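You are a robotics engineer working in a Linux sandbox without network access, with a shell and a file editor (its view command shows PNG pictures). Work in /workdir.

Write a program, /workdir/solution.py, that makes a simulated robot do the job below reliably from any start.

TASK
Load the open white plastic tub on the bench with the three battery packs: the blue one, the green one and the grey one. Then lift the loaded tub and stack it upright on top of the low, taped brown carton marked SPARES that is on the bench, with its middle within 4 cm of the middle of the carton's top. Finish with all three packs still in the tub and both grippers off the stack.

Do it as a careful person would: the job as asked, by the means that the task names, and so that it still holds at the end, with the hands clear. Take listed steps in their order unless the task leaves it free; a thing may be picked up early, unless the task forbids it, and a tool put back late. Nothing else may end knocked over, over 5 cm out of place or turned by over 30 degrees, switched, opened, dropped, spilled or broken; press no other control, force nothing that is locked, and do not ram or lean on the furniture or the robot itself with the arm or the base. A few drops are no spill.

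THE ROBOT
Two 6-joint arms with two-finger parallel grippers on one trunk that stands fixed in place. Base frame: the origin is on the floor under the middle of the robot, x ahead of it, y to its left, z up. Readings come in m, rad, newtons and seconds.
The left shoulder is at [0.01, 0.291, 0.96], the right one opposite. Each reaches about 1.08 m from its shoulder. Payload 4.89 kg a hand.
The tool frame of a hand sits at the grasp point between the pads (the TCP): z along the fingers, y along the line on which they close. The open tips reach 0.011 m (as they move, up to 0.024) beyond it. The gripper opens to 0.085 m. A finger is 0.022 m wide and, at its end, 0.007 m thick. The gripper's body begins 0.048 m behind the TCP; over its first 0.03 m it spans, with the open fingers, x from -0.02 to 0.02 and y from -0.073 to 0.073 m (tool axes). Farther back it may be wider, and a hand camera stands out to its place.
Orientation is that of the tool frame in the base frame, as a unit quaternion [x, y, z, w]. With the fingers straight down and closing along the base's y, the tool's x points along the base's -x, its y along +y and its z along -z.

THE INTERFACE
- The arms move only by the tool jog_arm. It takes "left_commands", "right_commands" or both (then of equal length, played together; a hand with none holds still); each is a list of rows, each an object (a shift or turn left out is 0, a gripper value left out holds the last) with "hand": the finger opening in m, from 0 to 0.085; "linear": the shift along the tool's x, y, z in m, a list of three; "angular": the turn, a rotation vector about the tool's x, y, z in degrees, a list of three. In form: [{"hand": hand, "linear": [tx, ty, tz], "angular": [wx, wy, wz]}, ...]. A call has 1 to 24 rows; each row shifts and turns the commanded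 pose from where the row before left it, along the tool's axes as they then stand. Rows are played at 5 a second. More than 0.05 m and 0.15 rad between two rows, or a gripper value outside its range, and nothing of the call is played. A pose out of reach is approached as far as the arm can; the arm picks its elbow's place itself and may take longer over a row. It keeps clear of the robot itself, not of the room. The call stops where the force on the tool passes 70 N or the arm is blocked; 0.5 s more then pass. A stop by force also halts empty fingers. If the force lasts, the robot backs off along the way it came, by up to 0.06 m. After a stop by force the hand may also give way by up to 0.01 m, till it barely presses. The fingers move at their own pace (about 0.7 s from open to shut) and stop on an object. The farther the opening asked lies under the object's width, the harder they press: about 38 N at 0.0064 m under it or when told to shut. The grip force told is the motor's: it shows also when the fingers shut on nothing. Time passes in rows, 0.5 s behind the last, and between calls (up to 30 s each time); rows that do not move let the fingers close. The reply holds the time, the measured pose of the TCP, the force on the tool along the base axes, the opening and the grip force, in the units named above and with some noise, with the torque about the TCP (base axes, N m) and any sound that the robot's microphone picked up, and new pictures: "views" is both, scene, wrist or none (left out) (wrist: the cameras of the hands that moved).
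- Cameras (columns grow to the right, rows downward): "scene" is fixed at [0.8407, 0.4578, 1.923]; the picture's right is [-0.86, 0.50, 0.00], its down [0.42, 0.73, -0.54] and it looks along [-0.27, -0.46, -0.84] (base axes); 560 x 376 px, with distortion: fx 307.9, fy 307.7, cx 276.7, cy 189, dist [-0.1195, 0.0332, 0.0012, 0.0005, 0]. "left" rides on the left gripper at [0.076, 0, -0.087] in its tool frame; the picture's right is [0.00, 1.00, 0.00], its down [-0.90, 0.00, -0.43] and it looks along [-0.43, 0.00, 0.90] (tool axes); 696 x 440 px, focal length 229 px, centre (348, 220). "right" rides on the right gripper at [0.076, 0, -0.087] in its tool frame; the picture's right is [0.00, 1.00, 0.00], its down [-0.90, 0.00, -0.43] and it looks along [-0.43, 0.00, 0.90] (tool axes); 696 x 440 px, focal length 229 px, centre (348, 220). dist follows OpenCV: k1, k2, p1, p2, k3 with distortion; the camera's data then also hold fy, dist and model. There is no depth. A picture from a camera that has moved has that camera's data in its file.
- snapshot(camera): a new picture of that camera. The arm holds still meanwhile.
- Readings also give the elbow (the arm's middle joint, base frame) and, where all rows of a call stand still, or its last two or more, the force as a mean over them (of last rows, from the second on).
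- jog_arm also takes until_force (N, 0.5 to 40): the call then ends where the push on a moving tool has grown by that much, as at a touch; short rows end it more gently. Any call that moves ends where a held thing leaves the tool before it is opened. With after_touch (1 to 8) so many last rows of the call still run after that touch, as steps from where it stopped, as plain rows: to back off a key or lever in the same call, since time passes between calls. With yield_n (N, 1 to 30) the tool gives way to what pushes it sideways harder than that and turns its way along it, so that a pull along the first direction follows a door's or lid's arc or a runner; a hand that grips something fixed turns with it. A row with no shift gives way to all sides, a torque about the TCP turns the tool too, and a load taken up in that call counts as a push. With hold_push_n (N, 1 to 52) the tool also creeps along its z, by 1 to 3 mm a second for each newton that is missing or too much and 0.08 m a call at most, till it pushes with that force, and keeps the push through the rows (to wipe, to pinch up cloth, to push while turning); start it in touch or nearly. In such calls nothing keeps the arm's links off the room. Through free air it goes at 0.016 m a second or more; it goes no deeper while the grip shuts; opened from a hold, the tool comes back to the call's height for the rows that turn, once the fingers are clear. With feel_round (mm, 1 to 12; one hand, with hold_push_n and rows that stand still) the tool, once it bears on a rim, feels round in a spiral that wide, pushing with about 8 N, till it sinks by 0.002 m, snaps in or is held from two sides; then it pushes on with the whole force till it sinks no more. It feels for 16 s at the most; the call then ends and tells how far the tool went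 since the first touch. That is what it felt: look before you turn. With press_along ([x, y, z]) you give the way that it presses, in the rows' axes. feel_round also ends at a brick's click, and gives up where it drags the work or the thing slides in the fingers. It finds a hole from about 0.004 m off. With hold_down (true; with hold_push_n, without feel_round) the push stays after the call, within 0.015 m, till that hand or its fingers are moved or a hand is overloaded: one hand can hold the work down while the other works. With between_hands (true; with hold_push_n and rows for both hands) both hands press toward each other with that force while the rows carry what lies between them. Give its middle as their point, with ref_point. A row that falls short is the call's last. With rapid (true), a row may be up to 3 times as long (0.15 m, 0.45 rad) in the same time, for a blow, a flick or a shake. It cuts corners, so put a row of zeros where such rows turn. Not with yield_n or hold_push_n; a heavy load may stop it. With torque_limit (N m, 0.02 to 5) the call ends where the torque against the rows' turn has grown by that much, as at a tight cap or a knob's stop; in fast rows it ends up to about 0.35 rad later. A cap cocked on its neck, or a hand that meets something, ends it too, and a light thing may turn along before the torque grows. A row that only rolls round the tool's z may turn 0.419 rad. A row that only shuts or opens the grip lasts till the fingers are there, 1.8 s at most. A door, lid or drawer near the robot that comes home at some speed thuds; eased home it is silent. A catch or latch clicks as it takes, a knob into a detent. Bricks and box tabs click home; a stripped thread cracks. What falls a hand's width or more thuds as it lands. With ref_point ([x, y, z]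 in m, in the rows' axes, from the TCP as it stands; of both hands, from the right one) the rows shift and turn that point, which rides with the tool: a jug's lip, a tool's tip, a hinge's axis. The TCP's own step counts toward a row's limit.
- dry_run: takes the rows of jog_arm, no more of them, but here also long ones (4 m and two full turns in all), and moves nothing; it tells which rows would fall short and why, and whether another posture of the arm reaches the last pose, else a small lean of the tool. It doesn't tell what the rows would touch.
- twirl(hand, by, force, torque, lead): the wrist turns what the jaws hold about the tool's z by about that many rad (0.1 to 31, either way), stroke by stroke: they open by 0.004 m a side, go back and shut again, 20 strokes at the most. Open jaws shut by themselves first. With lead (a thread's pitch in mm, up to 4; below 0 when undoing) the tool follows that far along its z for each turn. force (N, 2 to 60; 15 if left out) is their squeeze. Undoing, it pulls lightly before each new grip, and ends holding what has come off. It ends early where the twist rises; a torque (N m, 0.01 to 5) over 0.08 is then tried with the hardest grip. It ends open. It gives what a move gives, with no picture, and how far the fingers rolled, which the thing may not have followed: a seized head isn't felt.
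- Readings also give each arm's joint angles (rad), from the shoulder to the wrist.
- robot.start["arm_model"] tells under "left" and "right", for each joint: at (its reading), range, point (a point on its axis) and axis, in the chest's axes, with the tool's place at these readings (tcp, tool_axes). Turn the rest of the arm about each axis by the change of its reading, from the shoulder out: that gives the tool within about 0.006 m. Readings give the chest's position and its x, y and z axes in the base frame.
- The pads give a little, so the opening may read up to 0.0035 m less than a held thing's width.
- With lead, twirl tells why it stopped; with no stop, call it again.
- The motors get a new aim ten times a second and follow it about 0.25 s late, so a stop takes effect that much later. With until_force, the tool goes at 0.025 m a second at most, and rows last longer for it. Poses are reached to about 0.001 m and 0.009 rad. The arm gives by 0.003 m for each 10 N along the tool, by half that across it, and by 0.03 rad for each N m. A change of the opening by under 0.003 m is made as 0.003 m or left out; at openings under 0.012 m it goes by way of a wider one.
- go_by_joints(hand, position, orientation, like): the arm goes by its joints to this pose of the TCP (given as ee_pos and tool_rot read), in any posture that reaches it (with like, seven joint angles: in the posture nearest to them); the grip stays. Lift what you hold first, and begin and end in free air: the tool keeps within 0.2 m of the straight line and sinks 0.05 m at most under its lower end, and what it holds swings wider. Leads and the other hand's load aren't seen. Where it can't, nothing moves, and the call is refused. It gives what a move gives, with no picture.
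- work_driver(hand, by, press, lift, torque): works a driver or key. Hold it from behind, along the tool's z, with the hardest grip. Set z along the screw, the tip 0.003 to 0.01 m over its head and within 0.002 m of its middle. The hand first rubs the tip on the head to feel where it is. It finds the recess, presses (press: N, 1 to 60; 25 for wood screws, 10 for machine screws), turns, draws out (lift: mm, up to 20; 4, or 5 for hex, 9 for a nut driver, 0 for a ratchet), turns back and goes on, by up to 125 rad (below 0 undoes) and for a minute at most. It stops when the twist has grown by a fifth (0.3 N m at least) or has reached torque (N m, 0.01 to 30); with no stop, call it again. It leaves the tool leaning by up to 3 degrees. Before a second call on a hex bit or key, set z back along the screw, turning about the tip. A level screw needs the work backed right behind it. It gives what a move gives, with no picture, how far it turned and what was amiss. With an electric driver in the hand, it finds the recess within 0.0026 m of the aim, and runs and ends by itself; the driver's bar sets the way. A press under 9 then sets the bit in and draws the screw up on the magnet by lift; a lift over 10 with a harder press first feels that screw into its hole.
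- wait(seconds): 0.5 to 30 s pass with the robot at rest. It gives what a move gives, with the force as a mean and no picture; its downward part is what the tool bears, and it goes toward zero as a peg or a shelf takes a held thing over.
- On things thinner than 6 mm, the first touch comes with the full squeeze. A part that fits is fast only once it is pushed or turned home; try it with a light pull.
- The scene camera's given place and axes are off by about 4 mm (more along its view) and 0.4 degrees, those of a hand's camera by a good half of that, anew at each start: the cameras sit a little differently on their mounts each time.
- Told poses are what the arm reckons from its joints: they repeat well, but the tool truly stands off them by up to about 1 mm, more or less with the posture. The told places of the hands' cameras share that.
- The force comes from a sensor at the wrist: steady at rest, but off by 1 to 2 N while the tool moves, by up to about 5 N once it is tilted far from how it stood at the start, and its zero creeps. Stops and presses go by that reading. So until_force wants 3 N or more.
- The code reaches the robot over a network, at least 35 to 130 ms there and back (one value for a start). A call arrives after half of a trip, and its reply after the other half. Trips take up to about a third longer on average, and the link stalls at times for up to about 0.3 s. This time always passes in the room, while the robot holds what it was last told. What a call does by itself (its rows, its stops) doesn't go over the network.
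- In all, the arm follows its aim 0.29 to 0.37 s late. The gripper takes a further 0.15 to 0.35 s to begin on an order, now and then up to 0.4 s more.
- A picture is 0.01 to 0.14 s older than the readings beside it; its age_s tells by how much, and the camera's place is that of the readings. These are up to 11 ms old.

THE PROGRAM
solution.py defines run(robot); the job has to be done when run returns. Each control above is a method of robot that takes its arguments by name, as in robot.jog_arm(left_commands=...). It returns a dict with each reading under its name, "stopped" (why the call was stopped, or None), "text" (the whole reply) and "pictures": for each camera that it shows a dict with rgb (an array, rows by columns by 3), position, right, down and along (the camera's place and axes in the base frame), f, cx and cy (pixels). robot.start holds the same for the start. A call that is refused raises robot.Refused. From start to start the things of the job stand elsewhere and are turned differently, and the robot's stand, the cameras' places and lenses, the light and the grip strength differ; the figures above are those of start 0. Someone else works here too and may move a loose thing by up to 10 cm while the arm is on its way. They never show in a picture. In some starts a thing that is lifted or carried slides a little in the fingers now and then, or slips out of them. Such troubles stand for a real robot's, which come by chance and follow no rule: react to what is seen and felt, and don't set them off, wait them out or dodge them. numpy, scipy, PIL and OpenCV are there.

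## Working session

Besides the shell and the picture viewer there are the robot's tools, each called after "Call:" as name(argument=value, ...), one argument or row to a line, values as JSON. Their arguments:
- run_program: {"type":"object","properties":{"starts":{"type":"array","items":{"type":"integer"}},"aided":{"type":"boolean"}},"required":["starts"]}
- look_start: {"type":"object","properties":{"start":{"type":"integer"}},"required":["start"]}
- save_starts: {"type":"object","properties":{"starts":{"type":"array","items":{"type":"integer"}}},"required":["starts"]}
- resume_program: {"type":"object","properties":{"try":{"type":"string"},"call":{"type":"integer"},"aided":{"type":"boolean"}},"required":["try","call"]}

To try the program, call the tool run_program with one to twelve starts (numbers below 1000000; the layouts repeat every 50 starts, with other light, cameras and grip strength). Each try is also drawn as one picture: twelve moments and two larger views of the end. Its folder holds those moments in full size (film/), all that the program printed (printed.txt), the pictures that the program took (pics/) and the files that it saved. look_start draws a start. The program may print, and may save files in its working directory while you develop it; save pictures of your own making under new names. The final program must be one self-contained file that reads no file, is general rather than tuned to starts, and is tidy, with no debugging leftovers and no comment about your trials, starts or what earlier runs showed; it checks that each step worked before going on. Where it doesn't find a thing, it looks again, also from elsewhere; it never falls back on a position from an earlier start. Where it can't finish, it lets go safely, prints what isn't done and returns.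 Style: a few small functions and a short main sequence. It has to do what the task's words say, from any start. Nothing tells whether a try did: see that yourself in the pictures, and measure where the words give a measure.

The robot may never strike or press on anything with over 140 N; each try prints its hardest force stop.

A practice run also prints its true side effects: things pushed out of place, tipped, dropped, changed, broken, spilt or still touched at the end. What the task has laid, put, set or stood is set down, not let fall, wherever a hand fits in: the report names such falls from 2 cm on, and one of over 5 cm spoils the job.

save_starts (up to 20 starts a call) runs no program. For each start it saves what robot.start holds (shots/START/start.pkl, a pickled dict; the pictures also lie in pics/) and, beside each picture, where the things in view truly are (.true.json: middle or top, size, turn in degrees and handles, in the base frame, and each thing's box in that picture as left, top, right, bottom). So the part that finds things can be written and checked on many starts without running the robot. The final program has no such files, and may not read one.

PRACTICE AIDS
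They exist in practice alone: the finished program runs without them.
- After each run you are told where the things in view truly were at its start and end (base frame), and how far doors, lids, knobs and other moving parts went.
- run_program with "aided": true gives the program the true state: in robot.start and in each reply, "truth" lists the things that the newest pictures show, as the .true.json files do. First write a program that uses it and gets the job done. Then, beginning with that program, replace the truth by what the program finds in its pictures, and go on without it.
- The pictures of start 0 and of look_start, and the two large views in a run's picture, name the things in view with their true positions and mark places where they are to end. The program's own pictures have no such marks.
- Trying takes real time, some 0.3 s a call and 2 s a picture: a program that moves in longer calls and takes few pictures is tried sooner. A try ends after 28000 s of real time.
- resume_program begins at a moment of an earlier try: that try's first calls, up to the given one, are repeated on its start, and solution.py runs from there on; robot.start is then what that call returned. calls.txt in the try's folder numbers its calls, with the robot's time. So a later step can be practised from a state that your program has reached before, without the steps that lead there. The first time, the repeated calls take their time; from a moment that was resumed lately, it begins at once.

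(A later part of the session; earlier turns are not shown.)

```bash
cd /workdir && cat dev/b_act.py
```

```text
# ---------------------------------------------------------------- moving

STRETCH = 0.805                               # farthest use of upper arm and forearm
HIGH = 1.25                                   # tool height for travel and for looking round
PACK_GRIP = 0.005                             # tool height over a pack's top when gripping it
WALL_GRIP = 0.025                             # tool depth under the rim when gripping the tub
DEEPEST = 0.081                               # tool depth at which the camera mount nears the rim
SLOT, LEAN = 0.045, np.radians(8)             # the outer places in the tub, and the lean that reaches them


class Setback(Exception):
    """A step did not work out, so the bench has to be looked over again."""


def tool_axes(yaw, lean=0.0):
    """Fingers down with the camera looking along yaw, leaning towards the tool's +y."""
    return turned(yaw) @ np.diag([-1.0, 1, -1]) @ Rotation.from_euler("x", -lean).as_matrix()


class Arm:
    def __init__(self, robot, side):
        self.robot, self.side, self.cast = robot, side, None
        self.base = np.add(robot.start["chest position"], robot.start["arm_model"][side]["point"][0])
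        self.outward = np.sign(self.base[1])
        self.read(robot.start)

    def read(self, reply):
        self.position = np.array(reply[self.side + "_ee_pos"])
        self.axes = Rotation.from_quat(reply[self.side + "_tool_rot"]).as_matrix()
        self.opening = reply[self.side + "_opening"]
        self.yaw = np.arctan2(-self.axes[1, 0], -self.axes[0, 0])

    def spare_reach(self, xy, z):
        """How much farther out the arm could hold the downward tool at this height."""
        level = np.sqrt(STRETCH ** 2 - (z + 0.242 - self.base[2]) ** 2)
        return np.hypot(level + 0.1, 0.133) - np.linalg.norm(xy - self.base[:2])

    def nearest(self, xy, z):
        """The point itself, or the nearest one in reach at its height."""
        inward = self.base[:2] - xy
        return np.append(xy + inward / np.linalg.norm(inward) * max(0, -self.spare_reach(xy, z)), z)

    def roll(self, xy, yaw):
        """The last joint's angle for this yaw of the tool."""
        dx, dy = xy - self.base[:2]
        return wrap(yaw - np.arctan2(dy, dx) - self.outward * np.arcsin(0.133 / np.hypot(dx, dy)))

    def play(self, rows, **options):
        for first in range(0, len(rows), 24):
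            reply = self.robot.jog_arm(**{self.side + "_commands": rows[first:first + 24]}, views="none", **options)
            self.read(reply)
            if reply["stopped"]:
                return reply["stopped"]
        return None

    def rows(self, xy, z, yaw, lean, speed):
        """A straight way to the pose, bent inward where it would leave the arm's reach."""
        xy, here = np.asarray(xy, float), self.position
        yaw, lean_now = self.yaw if yaw is None else yaw, np.arcsin(self.axes[2, 1])
        rolled = self.roll(xy, yaw) - self.roll(here[:2], self.yaw)
        turn = rolled + wrap(yaw - self.yaw - rolled)
        shift = np.append(xy, z) - here
        count = int(max(np.linalg.norm(shift) * 5 / speed, np.hypot(turn, lean - lean_now) / 0.13)) + 1
        rows, point, axes = [], here, self.axes
        for part in np.linspace(0, 1, count + 1)[1:]:
            next_point = self.nearest(here[:2] + part * shift[:2], here[2] + part * shift[2])
            next_axes = tool_axes(self.yaw + part * turn, lean_now + part * (lean - lean_now))
            rows.append({"linear": (axes.T @ (next_point - point)).tolist(),
                         "angular": Rotation.from_matrix(axes.T @ next_axes).as_rotvec(degrees=True).tolist()})
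            point, axes = next_point, next_axes
        return rows

    def go(self, xy, z, yaw=None, lean=0.0, speed=0.15):
        """Move through free air."""
        stopped = self.play(self.rows(xy, z, yaw, lean, speed))
        if stopped:
            raise Setback(stopped)

    def feel(self, xy, z, yaw=None, lean=0.0):
        """Move slowly, ending at a touch; tells how far above the goal the tool stays."""
        self.play(self.rows(xy, z, yaw, lean, 0.05), until_force=5)
        return self.position[2] - z

    def rise(self, z, speed=0.15):
        self.go(self.position[:2], max(z, self.position[2]), lean=np.arcsin(self.axes[2, 1]), speed=speed)

    def grip(self, opening):
        self.play([{"hand": float(np.clip(opening, 0, 0.085))}])

    def look(self):
        picture = self.robot.snapshot(camera=self.side)["pictures"][self.side]
        if self.cast is None:
            self.cast = colour_cast(picture["rgb"])
        return View(picture, self.cast, hand_hulls(self.position, self.axes, self.opening))

    def park(self):
        self.rise(HIGH)
        self.go((0.45, 0.55 * self.outward), HIGH, 0, speed=0.2)


# ---------------------------------------------------------------- planning

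@dataclass
class Scene:
    tub: Box
    carton: Box
    loose: dict                               # packs on the bench, by colour
    inside: dict                              # packs seen in the tub, by colour
    bare: np.ndarray                          # map of the bare bench


def hand_points(opening):
    """Points on the underside of the hand, in the tool frame."""
    fingers = lattice((-0.011, 0.011), np.array([-1, 1]) * (opening / 2 + 0.008), (0.022,))
    links = lattice((-0.018, 0.018), np.linspace(-0.073, 0.073, 5), (-0.018,))
    mount = lattice((-0.055, 0.04, 0.097), (-0.016, 0.016), (-0.083,))
    body = lattice((-0.036, 0.036), (-0.03, 0.03), (-0.1,))
    return np.vstack([fingers, links, mount, body])


def clearance(arm, pack, yaw, obstacles):
    """The least room round the hand on its way down to the pack."""
    hand = hand_points(pack.size[1] + 0.016) @ tool_axes(yaw).T
    points = np.vstack([hand + arm.nearest(pack.xy, pack.top + up) for up in (PACK_GRIP, 0.08, 0.16)])
    rooms = [np.where(points[:, 2] < thing.top + 0.008, thing.gap(points), 1).min()
             + (0.01 if thing.size in PACK_RESTS else 0) for thing in obstacles]
    return min(rooms)


def carry_height(pack, tub):
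    """Tool height at which a held pack passes well over the tub's rim."""
    return tub.top + pack.size[2] + PACK_GRIP + 0.025


def pack_plans(arms, scene, tub, margin=0.0):
    """For each pack that can be loaded with the tub there: the room to spare, the arm and its yaw."""
    plans = {}
    for (colour, pack), arm in itertools.product(scene.loose.items(), arms):
        if min(arm.spare_reach(pack.xy, pack.top + PACK_GRIP),
               arm.spare_reach(tub.xy, carry_height(pack, tub)) - margin) < 0:
            continue
        obstacles = [tub, scene.carton] + [other for other in scene.loose.values() if other is not pack]
        for yaw in (pack.yaw, pack.yaw + np.pi):
            roll, room = abs(arm.roll(pack.xy, yaw)), clearance(arm, pack, yaw, obstacles)
            merit = min(room, 0.04) - 0.002 * roll
            if roll < 2.9 and room > 0.012 + margin and merit > plans.get(colour, [-1])[0]:
                plans[colour] = merit, arm, yaw
    return plans


def wall_point(tub, wall):
    """The middle of the long wall on this side (+1 or -1)."""
    return tub.xy + wall * tub.across * (TUB[1] - WALL) / 2


def tub_plan(arms, tub, goal):
    """The arm, wall and tool yaw that best take the tub to the goal, or None."""
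    plans = []
    for arm, wall, flip in itertools.product(arms, (-1, 1), (0, np.pi)):
        spare = min(arm.spare_reach(wall_point(tub, wall), tub.top - WALL_GRIP + 0.02),
                    arm.spare_reach(wall_point(goal, wall), goal.top - WALL_GRIP + 0.025))
        roll = max(abs(arm.roll(wall_point(box, wall), box.yaw + flip)) for box in (tub, goal))
        if spare > 0 and roll < 2.4:
            plans.append((min(spare, 0.06) - 0.002 * roll, arm, wall, tub.yaw + flip))
    return max(plans, key=lambda plan: plan[0])[1:] if plans else None


def loading_place(arms, scene):
    """The nearest place, over bare bench, at which the tub can take the most packs."""
    tub, cells = scene.tub, grid(AREA, BENCH, CELL)
    free = (scene.bare > 0) | (tub.gap(cells) < 0.012)
    for thing in [scene.carton, *scene.loose.values()]:
        free &= thing.gap(cells) > 0.008
    sole = lattice(np.linspace(-0.5, 0.5, 17), np.linspace(-0.5, 0.5, 7), (0,)) * TUB

    def shifted(move):
        return replace(tub, x=tub.x + move[0], y=tub.y + move[1], yaw=tub.yaw + move[2])

    def fits(box):
        columns, rows = ((box.place(sole)[:, :2] - AREA[::2]) / CELL).round().astype(int).T
        return free[rows.clip(0, free.shape[0] - 1), columns.clip(0, free.shape[1] - 1)].all()

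    moves = lattice(np.arange(-0.21, 0.22, 0.015), np.arange(-0.3, 0.31, 0.015), np.radians(range(-90, 91, 15)))
    best, most = None, 0
    for move in moves[np.argsort(np.linalg.norm(moves * (1, 1, 0.08), axis=1))]:
        goal = shifted(move)
        if all(fits(shifted(move * part)) for part in (1, 0.8, 0.6, 0.4, 0.2)):
            count = len(pack_plans(arms, scene, goal, margin=0.01))
            if count > most and tub_plan(arms, tub, goal):
                best, most = goal, count
        if most == len(scene.loose):
            break
    return best


# ---------------------------------------------------------------- the job

def look_round(arms, spots):
    """Pictures from each (x, outward y, outward yaw), with one arm after the other."""
    views = []
    for arm in arms:
        arm.rise(HIGH)
        for x, y, yaw in spots:
            arm.go((x, y * arm.outward), HIGH, yaw * arm.outward, speed=0.2)
            views.append(arm.look())
        arm.park()
    return views


def find_things(views, colours):
    """The tub, the carton, and those packs of these colours that are on the bench."""
    tub = find(views, "white", [TUB], BENCH) or find(views, "white", [TUB], BENCH + CARTON[2])
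    views = [view.without(tub) for view in views]
    carton = find(views, "brown", [CARTON], BENCH)
    views = [view.without(carton) for view in views]
    loose = {}
    for colour in colours:
        pack = find(views, colour, PACK_RESTS, BENCH)
        if pack:
            loose[colour] = replace(pack, foot=BENCH)
            views = [view.without(pack) for view in views]
    return tub, carton, loose, bare_bench(views)


def look_into(arms, tub):
    """The packs that show in the tub from above."""
    arm = max(arms, key=lambda arm: arm.spare_reach(tub.xy, HIGH))
    arm.rise(tub.top + 0.06)
    yaw = min((tub.yaw, tub.yaw + np.pi), key=lambda yaw: abs(abs(arm.roll(tub.xy, yaw)) - 1.7))
    arm.go(tub.xy, tub.top + 0.06, yaw, speed=0.2)
    view, inside = arm.look().into(tub), {}
    arm.park()
    for colour in COLOURS:
        pack = find([view], colour, PACK_RESTS, tub.foot + WALL, around(tub, 0.14), least=0.3)
        if pack:
            inside[colour], view = pack, view.without(pack)
    return inside


def survey(arms, loaded):
    views = look_round(arms, [(0.67, 0.38, 0), (0.67, 0.12, 0)])
    wanted = [colour for colour in COLOURS if colour not in loaded]
    tub, carton, loose, bare = find_things(views, wanted)
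    if not (tub and carton and len(loose) == len(wanted)):
        views += look_round(arms, [(0.70, 0.22, np.pi / 2), (0.72, 0.3, -2.0)])
        tub, carton, loose, bare = find_things(views, wanted)
    if not (tub and carton):
        raise Setback("the tub or the carton is not to be seen")
    carton = replace(carton, foot=BENCH)
    tub = replace(tub, foot=min((BENCH, carton.top), key=lambda level: abs(level - tub.foot)))
    return Scene(tub, carton, loose, look_into(arms, tub), bare)


def confirm(view, thing, colour, slack=0.02):
    """The thing's place as this close view shows it."""
    seen = find([view], colour, [thing.size], thing.foot, around(thing, max(thing.size[:2]) / 2 + 0.12), least=0.35)
    turn = wrap(seen.yaw - thing.yaw, np.pi) if seen else 0
    if not seen or np.linalg.norm(seen.xy - thing.xy) > slack or abs(turn) > 0.2:
        raise Setback(f"the {colour} thing is not where it was")
    return replace(seen, foot=thing.foot, yaw=thing.yaw + turn)


def pick_pack(arm, scene, colour, yaw):
    pack = replace(scene.loose[colour], yaw=yaw)
    arm.grip(pack.size[1] + 0.016)
    arm.go(pack.xy, scene.tub.top + 0.06, pack.yaw, speed=0.2)
    pack = confirm(arm.look().without(scene.tub), pack, colour)
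    if arm.feel(pack.xy, pack.top + 0.06, pack.yaw) > 0.004:
        raise Setback("something is in the way of the hand")
    pack = confirm(arm.look().without(scene.tub), pack, colour, slack=0.012)
    arm.go(pack.xy, pack.top + 0.04, pack.yaw)
    if arm.feel(pack.xy, pack.top + PACK_GRIP, pack.yaw) > 0.004:
        raise Setback(f"the fingers do not get round the {colour} pack")
    arm.grip(0)
    if abs(arm.opening - pack.size[1]) > 0.005:
        raise Setback(f"the {colour} pack is not in the fingers")
    return pack


def free_slot(scene):
    """The place along the tub (0, -1 or +1) that is clear of the packs in it."""
    def room(slot):
        spot = scene.tub.xy + scene.tub.along * slot * (SLOT + 0.008)
        return min([0.024] + [pack.gap(spot) for pack in scene.inside.values()])
    return max((0, -1, 1), key=room)


def load_pack(arm, scene, colour, yaw):
    pack, tub, slot = pick_pack(arm, scene, colour, yaw), scene.tub, free_slot(scene)
    height = carry_height(pack, tub)
    flip = min((-1, 1), key=lambda flip: abs(arm.roll(tub.xy, tub.yaw + flip * np.pi / 2)))
    arm.rise(height, speed=0.1)
    arm.go(tub.xy, height, tub.yaw + flip * np.pi / 2)
    view = arm.look()
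    held = refine([view], Box(*arm.position[:2], arm.position[2] - PACK_GRIP - pack.size[2], arm.yaw, pack.size))
    tub = confirm(view.without(held), tub, "white")
    xy, yaw, lean = tub.xy + tub.along * slot * SLOT, tub.yaw + flip * np.pi / 2, -flip * slot * LEAN
    arm.go(tub.xy + tub.along * slot * 0.03, height - 0.01, yaw, lean, speed=0.05)
    arm.go(xy, height - 0.012, yaw, lean, speed=0.05)
    if arm.feel(xy, tub.top - DEEPEST + 0.003 * abs(slot), yaw, lean) > 0.03 or arm.opening < 0.02:
        raise Setback(f"the {colour} pack did not go down into the tub")
    arm.grip(pack.size[1] + 0.01)
    arm.rise(tub.top + 0.05, speed=0.1)


def move_tub(arms, scene, goal):
    plan = goal and tub_plan(arms, scene.tub, goal)
    if not plan:
        raise Setback("there is no way to move the tub")
    (arm, wall, yaw), tub = plan, scene.tub
    arm.grip(0.04)
    arm.go(wall_point(tub, wall), HIGH, yaw, speed=0.2)
    seen = confirm(arm.look(), tub, "white")
    yaw += seen.yaw - tub.yaw
    arm.go(wall_point(seen, wall), tub.top + 0.035, yaw)
    arm.look()
    if arm.feel(wall_point(seen, wall), tub.top - WALL_GRIP, yaw) > 0.004:
        raise Setback("the fingers do not get round the tub's wall")
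    arm.grip(0)
    if not 0.001 < arm.opening < 0.008:
        raise Setback("the tub's wall is not in the fingers")
    height = goal.top - WALL_GRIP + (0.025 if goal.foot > BENCH else 0.012)
    arm.rise(height, speed=0.06)
    arm.go(wall_point(goal, wall), height, yaw + goal.yaw - seen.yaw, speed=0.1)
    arm.look()
    arm.feel(wall_point(goal, wall), goal.top - WALL_GRIP - 0.01)
    arm.grip(0.04)
    arm.rise(goal.top + 0.04, speed=0.1)


def next_step(arms, loaded):
    """Look the bench over and do what is due; true once nothing is."""
    scene = survey(arms, loaded)
    plans = pack_plans(arms, scene, scene.tub)
    if plans:
        colour = max(plans, key=lambda colour: plans[colour][0])
        load_pack(plans[colour][1], scene, colour, plans[colour][2])
        loaded.add(colour)
    elif scene.loose:
        move_tub(arms, scene, loading_place(arms, scene))
    elif len(loaded | set(scene.inside)) < 3:
        raise Setback("a pack is not to be seen")
    elif scene.tub.foot == BENCH or np.linalg.norm(scene.tub.xy - scene.carton.xy) > 0.025:
        move_tub(arms, scene, replace(scene.tub, x=scene.carton.x, y=scene.carton.y, foot=scene.carton.top))
    else:
        return True
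    return False


def run(robot):
    arms, loaded = [Arm(robot, "left"), Arm(robot, "right")], set()
    for _ in range(12):
        try:
            if next_step(arms, loaded):
                print("Done: the loaded tub stands on the carton.")
                return
        except Setback as setback:
            print("Setback:", setback)
        for arm in arms:
            if arm.position[1] * arm.outward < 0.5:
                arm.park()
    print("Not done.")
```

```bash
cd /workdir && cat dev/z_log.py dev/mk.sh dev/ev.py; ls runs; cat runs/007_start1/dev.txt | head -150
```

```text
# ---------------------------------------------------------------- development log
import pickle, sys, time, os
_LOG, _T, _OUT = [], {}, open('dev.txt', 'w')
def _p(*a):
    print(*a, file=_OUT, flush=True)
def _b(b):
    return 'None' if b is None else '(%.4f %.4f f%.4f y%.1f h%.3f)' % (b.x, b.y, b.foot, np.degrees(wrap(b.yaw, np.pi)), b.size[2])
def _tr(reply):
    return [t for t in reply.get('truth', []) if t['name'] in ('battery pack', 'storage tub', 'cardboard box')]
class _Spy:
    def __init__(s, robot): s.r, s.start, s.Refused, s.t, s.seen = robot, robot.start, robot.Refused, 0, set()
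    def __getattr__(s, name):
        def call(**kw):
            r = getattr(s.r, name)(**kw); s.last = r; s.t = r.get('t', s.t)
            extra = [l for l in r['text'].split('\n') if not l.startswith(('left', 'right', 'chest', 't:', 'taken'))]
            if extra: _p('%6.1f' % s.t, name, extra)
            for t in _tr(r):
                k = (t['name'], tuple(t['centre']), t['yaw'], t['tilt'])
                if k not in s.seen: s.seen.add(k); _p('%6.1f' % s.t, '   TRUTH', t['name'][-4:], t['centre'], t['yaw'], 'tilt', t['tilt'], t['foot_top_z'])
            return r
        return call
_look = Arm.look
def _look2(self):
    v = _look(self); r = self.robot.last; p = dict(r['pictures'][self.side]); p['rgb'] = cv2.imencode('.png', p['rgb'])[1]
    tag = sys._getframe(1).f_code.co_name
    _LOG.append(dict(tag=tag, cam=self.side, pic=p, truth=_tr(r), opening=self.opening, tcp=self.position, rot=Rotation.from_matrix(self.axes).as_quat(), cast=self.cast, t=self.robot.t))
    if tag != 'look_round': _p('%6.1f' % self.robot.t, 'look', len(_LOG) - 1, tag, self.side, self.position, 'yaw %.1f' % np.degrees(self.yaw), self.opening)
    return v
Arm.look = _look2
_ranked = ranked
def ranked(views, colour, sizes, foot, area):
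    R = _ranked(views, colour, sizes, foot, area); b = R[0][1]
    o = [s for s, x in R if np.linalg.norm(x.xy - b.xy) > 0.02]
    _p('       find', sys._getframe(2).f_code.co_name, colour, '%.2f' % R[0][0], 'other %.2f' % (o[0] if o else -1), _b(b)); return R
def _trace(name):
    f = globals()[name]
    def g(*a, **k):
        _p('>>', name, [x.side if isinstance(x, Arm) else _b(x) if isinstance(x, Box) else x for x in a if isinstance(x, (Arm, Box, str))])
        try: return f(*a, **k)
        except Setback as e: _p('!! SETBACK', name, e); raise
    globals()[name] = g
for _n in _TRACED: _trace(_n)
_run = run
def run(robot):
    try: _run(_Spy(robot))
    finally: pickle.dump(dict(log=_LOG, truth=_tr(robot.start)), open('log.pkl', 'wb'))
cd /workdir; if [ "$1" = final ]; then cat dev/a_see.py dev/b_act.py > solution.py; else (cat dev/a_see.py dev/b_act.py; echo; echo "_TRACED = [n for n in ('survey','load_pack','move_tub','put_back','right_tub') if n in globals()]"; cat dev/z_log.py) > solution.py; fi; python3 -c "import ast;ast.parse(open('solution.py').read())"
import pickle,glob,sys,time
exec(open('/workdir/dev/a_see.py').read())
def casts(D):
    return {e['cam']:colour_cast(cv2.imdecode(e['pic']['rgb'],1)) for e in D['log'] if e['tag'] in ('AL','BR')}
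def mkview(e,C,extra=()):
    p=dict(e['pic']); p['rgb']=cv2.imdecode(p['rgb'],1)
    v=View(p,C[e['cam']],hand_hulls(np.array(e['tcp']),Rotation.from_quat(e['rot']).as_matrix(),e['opening'])+list(extra)); v.rgb=p['rgb']; return v
def tbox(t):
    h=t['foot_top_z'][1]-t['foot_top_z'][0]; size=tuple(t['size'])
    return Box(t['centre'][0],t['centre'][1],t['foot_top_z'][0],np.radians(t['yaw']),size)
def err(b,t):
    return '%5.1f%5.1f%5.1f%5.1f'%(*(1000*(b.xy-t.xy)),1000*(b.foot-t.foot),np.degrees(wrap(b.yaw-t.yaw,np.pi)))
def report(R,t):
    b=R[0]; other=[r for r in R if np.linalg.norm(r[4].xy-t.xy)>0.03]; alt=[r for r in R if r[4].size!=t.size and np.linalg.norm(r[4].xy-t.xy)<=0.03]
    f=lambda r:'%.2f/%.2f/%.2f/%.1f'%r[:4]
    return ('   ' if np.linalg.norm(b[4].xy-t.xy)<0.01 and b[4].size==t.size else 'BAD')+err(b[4],t)+' '+f(b)+' other '+(f(other[0]) if other else '-')+(' alt '+f(alt[0]) if alt else '')
def draw(v,boxes):
    im=(v.rgb*(0.5+0.5*v.clear[...,None])).astype(np.uint8); im[...,0]=np.maximum(im[...,0],90*(1-v.clear))
    im=cv2.resize(im,None,fx=2,fy=2,interpolation=cv2.INTER_CUBIC)
    for b in boxes:
        if b is None: continue
        for q in v.pixels(b.place(outline(b,v.eye)[0])):
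            if abs(q).max()<2000: cv2.circle(im,tuple(int(round(2*c+0.5)) for c in q),1,(255,0,255),-1)
    return im
003_start0
004_start19
005_start19
006_start0
006_start1
006_start10
006_start11
006_start2
006_start3
006_start4
006_start5
006_start6
006_start7
006_start8
006_start9
007_start1
007_start19
>> survey []
   1.0    TRUTH pack [0.634, 0.059, 0.927] -116.0 tilt 0 [0.9, 0.955]
   1.0    TRUTH  tub [0.656, -0.182, 1.0] 81.0 tilt 0 [0.9, 1.1]
   1.0    TRUTH pack [0.777, 0.185, 0.927] 66.0 tilt 0 [0.9, 0.955]
   1.0    TRUTH pack [0.668, 0.231, 0.927] -88.0 tilt 0 [0.9, 0.955]
   1.0    TRUTH  box [0.69, -0.444, 0.955] -97.0 tilt 0 [0.9, 1.01]
       find find_things white 0.71 other 0.21 (0.6563 -0.1815 f0.9007 y81.2 h0.200)
       find find_things brown 0.78 other 0.40 (0.6900 -0.4427 f0.8970 y83.5 h0.110)
       find find_things blue 0.96 other 0.47 (0.6333 0.0575 f0.9011 y65.9 h0.055)
       find find_things green 0.91 other 0.38 (0.7758 0.1845 f0.8981 y66.3 h0.055)
       find find_things grey 0.81 other 0.47 (0.6678 0.2290 f0.9011 y-87.3 h0.055)
  44.7 look 4 look_into right [ 0.656  -0.1814  1.1595] yaw -98.5 0.0853
       find look_into blue 0.00 other 0.00 (0.6467 -0.2532 f0.9154 y-10.7 h0.055)
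       find look_into green 0.00 other 0.00 (0.6467 -0.2532 f0.9154 y-10.7 h0.055)
       find look_into grey 0.21 other 0.13 (0.6562 -0.2397 f0.9165 y-10.5 h0.036)
>> load_pack ['right', 'blue']
  58.0 look 5 pick_pack right [0.6344 0.0585 1.162 ] yaw -114.2 0.0524
       find confirm blue 0.93 other 0.24 (0.6348 0.0585 f0.8966 y64.2 h0.055)
  65.2 look 6 pick_pack right [0.6349 0.0585 1.0155] yaw -115.6 0.0521
       find confirm blue 0.96 other 0.09 (0.6350 0.0590 f0.8974 y64.2 h0.055)
  71.0    TRUTH pack [0.635, 0.059, 0.927] -116.0 tilt 0 [0.9, 0.955]
  74.2    TRUTH pack [0.634, 0.059, 1.151] -116.0 tilt 0 [1.124, 1.179]
  78.1    TRUTH pack [0.658, -0.181, 1.153] -9.0 tilt 0 [1.125, 1.18]
  78.1    TRUTH pack [0.657, -0.181, 1.153] -9.0 tilt 0 [1.125, 1.18]
  78.1 look 7 load_pack right [ 0.6565 -0.1812  1.1853] yaw -8.8 0.036
       find confirm white 0.83 other 0.21 (0.6565 -0.1805 f0.8985 y81.2 h0.200)
  80.0    TRUTH pack [0.658, -0.181, 1.142] -8.0 tilt 0 [1.115, 1.17]
  81.0    TRUTH pack [0.658, -0.18, 1.14] -9.0 tilt 0 [1.113, 1.168]
  88.0    TRUTH pack [0.657, -0.181, 0.987] -9.0 tilt 0 [0.959, 1.015]
  89.4    TRUTH pack [0.657, -0.181, 0.931] -11.0 tilt 0 [0.904, 0.959]
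>> survey []
       find find_things white 0.70 other 0.31 (0.6563 -0.1815 f0.9011 y81.2 h0.200)
       find find_things brown 0.79 other 0.40 (0.6898 -0.4427 f0.8966 y83.4 h0.110)
       find find_things green 0.92 other 0.51 (0.7758 0.1840 f0.8989 y65.5 h0.055)
       find find_things grey 0.82 other 0.56 (0.6680 0.2287 f0.9000 y-87.3 h0.055)
 137.3 look 12 look_into right [ 0.6553 -0.1816  1.1586] yaw -98.9 0.0465
       find look_into blue 0.87 other 0.42 (0.6580 -0.1805 f0.9015 y-11.5 h0.055)
       find look_into green 0.00 other 0.00 (0.6827 -0.1135 f0.9064 y81.2 h0.055)
       find look_into grey 0.41 other 0.37 (0.6600 -0.2152 f0.9015 y-10.4 h0.070)
>> move_tub ['(0.6562 -0.0465 f0.9000 y-83.8 h0.200)']
 149.5 look 13 move_tub right [ 0.6125 -0.1741  1.247 ] yaw 81.2 0.0403
       find confirm white 0.89 other 0.45 (0.6550 -0.1815 f0.8974 y81.2 h0.200)
 151.8 look 14 move_tub right [ 0.6124 -0.1763  1.1355] yaw 81.3 0.0403
 157.1    TRUTH pack [0.656, -0.181, 0.932] -11.0 tilt 0 [0.904, 0.959]
 157.1    TRUTH  tub [0.655, -0.182, 1.0] 81.0 tilt 0 [0.9, 1.1]
 158.1    TRUTH pack [0.654, -0.182, 0.941] -11.0 tilt 1 [0.913, 0.969]
 158.1    TRUTH  tub [0.654, -0.182, 1.01] 81.0 tilt 1 [0.908, 1.111]
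 160.3    TRUTH pack [0.656, -0.048, 0.943] 4.0 tilt 1 [0.915, 0.971]
 160.3    TRUTH  tub [0.656, -0.048, 1.011] 96.0 tilt 1 [0.91, 1.113]
 160.3 look 15 move_tub right [ 0.6128 -0.0513  1.0874] yaw 96.5 0.0028
 162.3 jog_arm ["stopped in row 3 (right hand): the force on the tool changed by as much as was asked; the commanded pose now lies on the row's line, as far along as the tool got"]
 162.3    TRUTH pack [0.657, -0.046, 0.932] 4.0 tilt 0 [0.904, 0.959]
 162.3    TRUTH  tub [0.656, -0.047, 1.0] 96.0 tilt 0 [0.9, 1.1]
 163.9    TRUTH pack [0.657, -0.046, 0.931] 4.0 tilt 0 [0.904, 0.959]
>> survey []
       find find_things white 0.73 other 0.30 (0.6560 -0.0490 f0.9026 y-83.4 h0.200)
       find find_things brown 0.78 other 0.35 (0.6900 -0.4427 f0.8978 y83.4 h0.110)
       find find_things green 0.92 other 0.50 (0.7755 0.1842 f0.8989 y65.9 h0.055)
       find find_things grey 0.85 other 0.52 (0.6683 0.2287 f0.9004 y-87.3 h0.055)
 212.2 look 20 look_into right [ 0.6565 -0.0498  1.1605] yaw -83.5 0.04
       find look_into blue 0.90 other 0.46 (0.6582 -0.0455 f0.9011 y4.1 h0.055)
       find look_into green 0.00 other 0.00 (0.6555 0.0253 f0.8996 y-87.7 h0.055)
       find look_into grey 0.24 other 0.05 (0.6560 0.0258 f0.9169 y-85.6 h0.036)
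>> load_pack ['left', 'green']
 225.4 look 21 pick_pack left [0.776  0.1847 1.1585] yaw 65.9 0.0524
       find confirm green 0.95 other 0.00 (0.7777 0.1832 f0.9000 y65.9 h0.055)
 232.4 look 22 pick_pack left [0.7785 0.1844 1.0151] yaw 65.9 0.0524
       find confirm green 0.93 other 0.33 (0.7775 0.1827 f0.9026 y66.3 h0.055)
 238.4    TRUTH pack [0.778, 0.184, 0.927] 66.0 tilt 0 [0.9, 0.955]
 241.6    TRUTH pack [0.778, 0.184, 1.152] 66.0 tilt 0 [1.125, 1.18]
 244.2    TRUTH pack [0.657, -0.049, 1.153] 6.0 tilt 0 [1.125, 1.181]
 244.2 look 23 load_pack left [ 0.6552 -0.0487  1.1853] yaw 6.4 0.036
       find confirm white 0.81 other 0.10 (0.6558 -0.0487 f0.9022 y-83.4 h0.200)
 246.5    TRUTH pack [0.657, -0.079, 1.143] 6.0 tilt 8 [1.113, 1.172]
 247.7    TRUTH pack [0.653, -0.088, 1.141] 6.0 tilt 8 [1.112, 1.171]
 249.3 jog_arm ["stopped in row 3 (left hand): the force on the tool changed by as much as was asked; the commanded pose now lies on the row's line, as far along as the tool got"]
 249.3    TRUTH pack [0.653, -0.09, 1.129] 6.0 tilt 8 [1.098, 1.159]
!! SETBACK load_pack the green pack did not go down into the tub
 250.7    TRUTH pack [0.607, -0.05, 1.219] 6.0 tilt 8 [1.189, 1.25]
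 254.8    TRUTH pack [0.451, 0.549, 1.217] 0.0 tilt 2 [1.188, 1.246]
>> survey []
 255.8    TRUTH pack [0.451, 0.549, 1.218] 0.0 tilt 2 [1.189, 1.247]
 258.1    TRUTH pack [0.672, 0.379, 1.218] 0.0 tilt 1 [1.19, 1.247]
 260.6    TRUTH pack [0.671, 0.119, 1.219] 0.0 tilt 2 [1.19, 1.248]
 261.8    TRUTH pack [0.671, 0.12, 1.218] 0.0 tilt 2 [1.19, 1.247]
 265.3    TRUTH pack [0.452, 0.55, 1.22] 0.0 tilt 2 [1.191, 1.249]
 266.3    TRUTH pack [0.452, 0.55, 1.219] 0.0 tilt 2 [1.191, 1.248]
       find find_things white 0.72 other 0.31 (0.6558 -0.0487 f0.9026 y-83.4 h0.200)
       find find_things brown 0.77 other 0.37 (0.6903 -0.4427 f0.8974 y83.4 h0.110)
       find find_things green 0.38 other 0.24 (1.0323 0.1535 f0.9105 y88.3 h0.036)
       find find_things grey 0.84 other 0.45 (0.6678 0.2292 f0.9007 y-86.9 h0.055)
 293.8    TRUTH pack [0.702, 0.223, 1.219] 90.0 tilt 2 [1.191, 1.248]
 293.8    TRUTH pack [0.701, 0.223, 1.22] 90.0 tilt 2 [1.191, 1.248]
 299.7    TRUTH pack [0.717, 0.286, 1.217] -86.0 tilt 2 [1.188, 1.245]
 301.5    TRUTH pack [0.719, 0.297, 1.216] -115.0 tilt 2 [1.188, 1.245]
 302.8    TRUTH pack [0.719, 0.297, 1.218] -115.0 tilt 2 [1.189, 1.246]
 306.9    TRUTH pack [0.453, 0.551, 1.218] 0.0 tilt 2 [1.19, 1.247]
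       find find_things white 0.68 other 0.26 (0.6558 -0.0487 f0.9026 y-83.4 h0.200)
       find find_things brown 0.82 other 0.32 (0.6898 -0.4432 f0.8978 y83.7 h0.110)
       find find_things green 0.15 other 0.15 (0.6685 0.2290 f0.8996 y-86.1 h0.055)
       find find_things grey 0.61 other 0.41 (0.6685 0.2290 f0.8996 y-86.1 h0.055)
 346.2 look 32 look_into right [ 0.6546 -0.0491  1.1618] yaw -83.4 0.04
       find look_into blue 0.93 other 0.35 (0.6582 -0.0452 f0.9030 y4.1 h0.055)
       find look_into green 0.00 other 0.00 (0.6655 0.0260 f0.9011 y-84.4 h0.055)
       find look_into grey 0.37 other 0.31 (0.6662 -0.0867 f0.8974 y2.9 h0.055)
>> load_pack ['left', 'grey']
 355.9 jog_arm ['heard: thud']
 355.9    TRUTH pack [0.453, 0.55, 0.027] -6.0 tilt 0 [0.0, 0.055]
 359.1 look 33 pick_pack left [0.6692 0.2296 1.1609] yaw -86.1 0.0524
       find confirm grey 0.79 other 0.25 (0.6677 0.2335 f0.9019 y-86.5 h0.055)
 366.3 look 34 pick_pack left [0.6674 0.2341 1.0158] yaw -86.5 0.0524
       find confirm grey 0.84 other 0.41 (0.6680 0.2320 f0.9011 y-86.9 h0.055)
 374.7    TRUTH pack [0.668, 0.231, 1.153] -88.0 tilt 0 [1.125, 1.18]
 378.1    TRUTH pack [0.657, -0.049, 1.152] 6.0 tilt 0 [1.124, 1.179]
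 378.1 look 35 load_pack left [ 0.6565 -0.0488  1.1849] yaw 6.8 0.036
       find confirm white 0.85 other 0.21 (0.6555 -0.0485 f0.9026 y-83.4 h0.200)
 380.5    TRUTH pack [0.653, -0.014, 1.143] 6.0 tilt 8 [1.113, 1.173]
 381.7    TRUTH pack [0.65, 0.0, 1.14] 6.0 tilt 8 [1.11, 1.17]
 388.6    TRUTH pack [0.651, 0.0, 0.99] 6.0 tilt 8 [0.96, 1.02]
 390.0    TRUTH pack [0.642, 0.032, 0.922] 5.0 tilt 90 [0.904, 0.94]
>> survey []
       find find_things white 0.74 other 0.32 (0.6560 -0.0482 f0.9026 y-83.4 h0.200)
       find find_things brown 0.77 other 0.33 (0.6903 -0.4427 f0.8970 y83.5 h0.110)
       find find_things green 0.46 other 0.24 (1.0363 0.1705 f0.8996 y76.7 h0.036)
 433.4 look 40 look_into right [ 0.6563 -0.0487  1.1608] yaw -83.7 0.04
       find look_into blue 0.89 other 0.45 (0.6577 -0.0440 f0.9064 y5.0 h0.055)
       find look_into green 0.00 other 0.00 (0.6420 0.0310 f0.8861 y5.4 h0.055)
       find look_into grey 0.49 other 0.03 (0.6435 0.0310 f0.8869 y5.2 h0.036)
>> move_tub []
!! SETBACK move_tub there is no way to move the tub
>> survey []
       find find_things white 0.74 other 0.30 (0.6555 -0.0480 f0.9030 y-83.4 h0.200)
       find find_things brown 0.77 other 0.34 (0.6900 -0.4425 f0.8978 y83.5 h0.110)
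       find find_things green 0.53 other 0.30 (1.0428 0.1702 f0.8992 y88.6 h0.036)
 479.1 look 45 look_into right [ 0.6575 -0.0485  1.1615] yaw -83.7 0.04
       find look_into blue 0.92 other 0.40 (0.6577 -0.0447 f0.9034 y4.6 h0.055)
       find look_into green 0.00 other 0.00 (0.6410 0.0260 f0.8933 y16.8 h0.055)
       find look_into grey 0.51 other 0.43 (0.6435 0.0310 f0.8869 y5.2 h0.036)
>> move_tub []
!! SETBACK move_tub there is no way to move the tub
>> survey []
       find find_things white 0.74 other 0.29 (0.6560 -0.0482 f0.9026 y-83.4 h0.200)
       find find_things brown 0.77 other 0.36 (0.6900 -0.4427 f0.8974 y83.4 h0.110)
       find find_things green 0.52 other 0.24 (1.0438 0.1697 f0.8989 y85.9 h0.036)
 525.3 look 50 look_into right [ 0.656  -0.0481  1.1601] yaw -83.4 0.04
       find look_into blue 0.88 other 0.43 (0.6577 -0.0450 f0.9026 y5.0 h0.055)
       find look_into green 0.00 other 0.00 (0.6400 0.0310 f0.9038 y8.6 h0.055)
       find look_into grey 0.52 other 0.26 (0.6435 0.0308 f0.8873 y5.2 h0.036)
>> move_tub []
!! SETBACK move_tub there is no way to move the tub
```

```bash
cd /workdir && grep -v "find " runs/007_start19/dev.txt | cut -c1-200 | head -120
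```

```text
>> survey []
   1.0    TRUTH pack [0.614, 0.18, 0.927] -93.0 tilt 0 [0.9, 0.955]
   1.0    TRUTH  tub [0.533, 0.041, 1.0] -90.0 tilt 0 [0.9, 1.1]
   1.0    TRUTH pack [0.744, 0.272, 0.927] 90.0 tilt 0 [0.9, 0.955]
   1.0    TRUTH pack [0.573, 0.342, 0.927] -31.0 tilt 0 [0.9, 0.955]
   1.0    TRUTH  box [0.605, -0.488, 0.955] 168.0 tilt 0 [0.9, 1.01]
 101.1 look 8 look_into left [0.5306 0.0397 1.161 ] yaw 90.5 0.085
>> load_pack ['left', 'grey']
 111.7 look 9 pick_pack left [0.5722 0.3402 1.1604] yaw -29.5 0.0523
 118.6 look 10 pick_pack left [0.5702 0.3409 1.0149] yaw -31.4 0.0523
 124.3    TRUTH pack [0.572, 0.34, 0.927] -32.0 tilt 0 [0.9, 0.955]
 126.4 jog_arm ['stopped in row 8 (left hand): the held thing left the tool; the commanded pose is now the measured one']
 126.4    TRUTH pack [0.573, 0.34, 0.927] -31.0 tilt 0 [0.9, 0.955]
!! SETBACK load_pack stopped in row 8 (left hand): the held thing left the tool; the commanded pose is now the measured one
>> survey []
 231.7 look 19 look_into left [0.5319 0.0413 1.1593] yaw 90.8 0.0
>> load_pack ['left', 'grey']
 242.5 look 20 pick_pack left [0.5722 0.3383 1.1603] yaw -29.1 0.0523
 249.5 look 21 pick_pack left [0.5703 0.3386 1.0152] yaw -32.2 0.0523
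 254.9    TRUTH pack [0.572, 0.338, 0.928] -31.0 tilt 0 [0.9, 0.955]
 257.4 jog_arm ['heard: thud', 'stopped in row 10 (left hand): the held thing left the tool; the commanded pose is now the measured one']
 257.4    TRUTH pack [0.569, 0.293, 0.918] -58.0 tilt 90 [0.9, 0.936]
!! SETBACK load_pack stopped in row 10 (left hand): the held thing left the tool; the commanded pose is now the measured one
>> survey []
 304.7 look 26 look_into left [0.5322 0.039  1.1605] yaw 90.3 0.0
>> load_pack ['left', 'grey']
 316.4 look 27 pick_pack left [0.5677 0.2905 1.1603] yaw -58.4 0.071
 325.1 look 28 pick_pack left [0.5658 0.2936 0.9952] yaw -58.4 0.071
 330.5    TRUTH pack [0.567, 0.292, 0.918] -57.0 tilt 90 [0.9, 0.936]
 333.6    TRUTH pack [0.568, 0.292, 1.143] -57.0 tilt 90 [1.125, 1.161]
 336.1    TRUTH pack [0.532, 0.038, 1.144] 0.0 tilt 90 [1.125, 1.162]
 336.1 look 29 load_pack left [0.5323 0.0394 1.1668] yaw 0.2 0.0554
 337.9    TRUTH pack [0.533, 0.038, 1.133] 1.0 tilt 89 [1.114, 1.151]
 338.8    TRUTH pack [0.534, 0.038, 1.131] 1.0 tilt 90 [1.113, 1.15]
 345.0    TRUTH pack [0.532, 0.038, 0.996] 1.0 tilt 90 [0.977, 1.014]
 346.3    TRUTH pack [0.531, 0.039, 0.922] -1.0 tilt 90 [0.904, 0.94]
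>> survey []
 392.4 look 34 look_into left [0.532  0.0392 1.1613] yaw 90.1 0.0651
>> load_pack ['left', 'green']
 404.2 look 35 pick_pack left [0.7444 0.2707 1.1597] yaw -90.2 0.0519
 411.1 look 36 pick_pack left [0.7411 0.2738 1.0157] yaw -89.6 0.0519
 416.5    TRUTH pack [0.741, 0.273, 0.927] 90.0 tilt 0 [0.9, 0.955]
 419.6    TRUTH pack [0.742, 0.272, 1.151] 90.0 tilt 0 [1.123, 1.178]
 423.0    TRUTH pack [0.535, 0.038, 1.148] -179.0 tilt 1 [1.119, 1.176]
 423.0 look 37 load_pack left [0.5332 0.0389 1.1858] yaw 0.7 0.0359
 425.1    TRUTH pack [0.535, 0.003, 1.137] -180.0 tilt 8 [1.107, 1.167]
 426.2    TRUTH pack [0.536, -0.012, 1.136] -180.0 tilt 8 [1.106, 1.166]
 433.0    TRUTH pack [0.535, -0.012, 0.984] -179.0 tilt 8 [0.954, 1.014]
 434.3    TRUTH  tub [0.533, 0.041, 1.0] -89.0 tilt 0 [0.9, 1.1]
 434.3    TRUTH pack [0.537, -0.04, 0.937] -176.0 tilt 37 [0.904, 0.97]
>> survey []
 518.9 look 46 look_into left [0.5354 0.0414 1.1592] yaw 90.8 0.046
>> move_tub ['(0.5630 -0.0200 f0.9000 y-89.4 h0.200)']
 532.0 look 47 move_tub left [0.4889 0.0395 1.2497] yaw -89.5 0.0402
 534.0 look 48 move_tub left [0.4867 0.0419 1.1355] yaw -89.5 0.0402
 539.0    TRUTH  tub [0.531, 0.041, 1.0] -89.0 tilt 0 [0.9, 1.1]
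 539.0    TRUTH pack [0.536, -0.04, 0.937] -175.0 tilt 37 [0.904, 0.97]
 539.0    TRUTH pack [0.53, 0.039, 0.922] -1.0 tilt 90 [0.904, 0.94]
 539.9    TRUTH  tub [0.53, 0.042, 1.01] -89.0 tilt 1 [0.909, 1.111]
 539.9    TRUTH pack [0.534, -0.039, 0.947] -175.0 tilt 37 [0.914, 0.98]
 539.9    TRUTH pack [0.527, 0.04, 0.932] -1.0 tilt 90 [0.914, 0.951]
 541.5    TRUTH  tub [0.564, -0.022, 1.013] -90.0 tilt 1 [0.912, 1.114]
 541.5    TRUTH pack [0.567, -0.104, 0.95] -176.0 tilt 36 [0.917, 0.983]
 541.5    TRUTH pack [0.562, -0.025, 0.935] -1.0 tilt 89 [0.917, 0.953]
 541.5 look 49 move_tub left [ 0.5199 -0.0202  1.0884] yaw -89.5 0.0027
 543.2 jog_arm ["stopped in row 3 (left hand): the force on the tool changed by as much as was asked; the commanded pose now lies on the row's line, as far along as the tool got"]
 543.2    TRUTH  tub [0.564, -0.021, 1.0] -89.0 tilt 0 [0.9, 1.1]
 543.2    TRUTH pack [0.568, -0.102, 0.937] -176.0 tilt 37 [0.904, 0.97]
 543.2    TRUTH pack [0.562, -0.023, 0.922] -1.0 tilt 90 [0.904, 0.94]
 544.7    TRUTH  tub [0.563, -0.021, 1.0] -89.0 tilt 0 [0.9, 1.1]
 544.7    TRUTH pack [0.567, -0.102, 0.937] -176.0 tilt 37 [0.904, 0.97]
 544.7    TRUTH pack [0.561, -0.023, 0.922] -1.0 tilt 90 [0.904, 0.94]
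>> survey []
 586.1 look 54 look_into right [ 0.562  -0.0235  1.1579] yaw -89.4 0.085
>> load_pack ['left', 'blue']
 597.9 look 55 pick_pack left [0.6119 0.1778 1.1619] yaw -92.7 0.0519
 604.9 look 56 pick_pack left [0.6106 0.1825 1.0145] yaw -93.1 0.0519
 610.5    TRUTH pack [0.612, 0.18, 0.927] -92.0 tilt 0 [0.9, 0.955]
 613.6    TRUTH pack [0.611, 0.179, 1.153] -92.0 tilt 0 [1.125, 1.181]
 616.9    TRUTH pack [0.565, -0.025, 1.141] 0.0 tilt 2 [1.112, 1.17]
 616.9 look 57 load_pack left [ 0.5636 -0.0241  1.186 ] yaw 0.6 0.0359
 619.0    TRUTH pack [0.564, 0.013, 1.13] 1.0 tilt 8 [1.099, 1.161]
 620.2    TRUTH pack [0.564, 0.028, 1.128] 1.0 tilt 8 [1.096, 1.159]
 627.1    TRUTH pack [0.565, 0.027, 0.975] 1.0 tilt 8 [0.944, 1.006]
 628.2    TRUTH pack [0.564, 0.027, 0.931] 2.0 tilt 0 [0.904, 0.959]
>> survey []
 666.2 look 62 look_into right [ 0.5621 -0.0231  1.1593] yaw -89.4 0.085
>> move_tub ['(0.6035 -0.4895 f1.0100 y-89.4 h0.200)']
 678.4 look 63 move_tub right [ 0.6082 -0.0237  1.2489] yaw 90.3 0.0406
 680.5 look 64 move_tub right [ 0.6068 -0.0196  1.1357] yaw 90.3 0.0406
 688.7    TRUTH pack [0.565, 0.026, 1.066] 2.0 tilt 1 [1.038, 1.094]
 688.7    TRUTH  tub [0.564, -0.021, 1.135] -89.0 tilt 1 [1.034, 1.237]
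 688.7    TRUTH pack [0.569, -0.103, 1.073] -175.0 tilt 36 [1.04, 1.106]
 688.7    TRUTH pack [0.563, -0.024, 1.057] -1.0 tilt 89 [1.039, 1.076]
 694.2    TRUTH pack [0.605, -0.443, 1.065] 2.0 tilt 0 [1.038, 1.093]
 694.2    TRUTH  tub [0.604, -0.49, 1.134] -89.0 tilt 0 [1.034, 1.234]
 694.2    TRUTH pack [0.609, -0.572, 1.071] -175.0 tilt 37 [1.038, 1.103]
 694.2    TRUTH pack [0.603, -0.493, 1.056] -1.0 tilt 90 [1.038, 1.074]
 694.2    TRUTH  tub [0.604, -0.491, 1.134] -89.0 tilt 0 [1.033, 1.234]
 694.2 look 65 move_tub right [ 0.6477 -0.4888  1.2087] yaw 90.6 0.0027
 696.4 jog_arm ["stopped in row 4 (right hand): the force on the tool changed by as much as was asked; the commanded pose now lies on the row's line, as far along as the tool got"]
 696.4    TRUTH pack [0.605, -0.443, 1.041] 2.0 tilt 0 [1.014, 1.069]
 696.4    TRUTH  tub [0.604, -0.491, 1.11] -89.0 tilt 0 [1.01, 1.21]
 696.4    TRUTH pack [0.608, -0.572, 1.046] -175.0 tilt 37 [1.014, 1.079]
 696.4    TRUTH pack [0.602, -0.493, 1.032] -1.0 tilt 90 [1.014, 1.05]
 698.0    TRUTH  tub [0.604, -0.491, 1.109] -89.0 tilt 0 [1.009, 1.209]
 698.0    TRUTH pack [0.602, -0.493, 1.031] -1.0 tilt 90 [1.013, 1.049]
>> survey []
 731.9 look 70 look_into right [ 0.6048 -0.4926  1.2696] yaw 90.5 0.0402
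```

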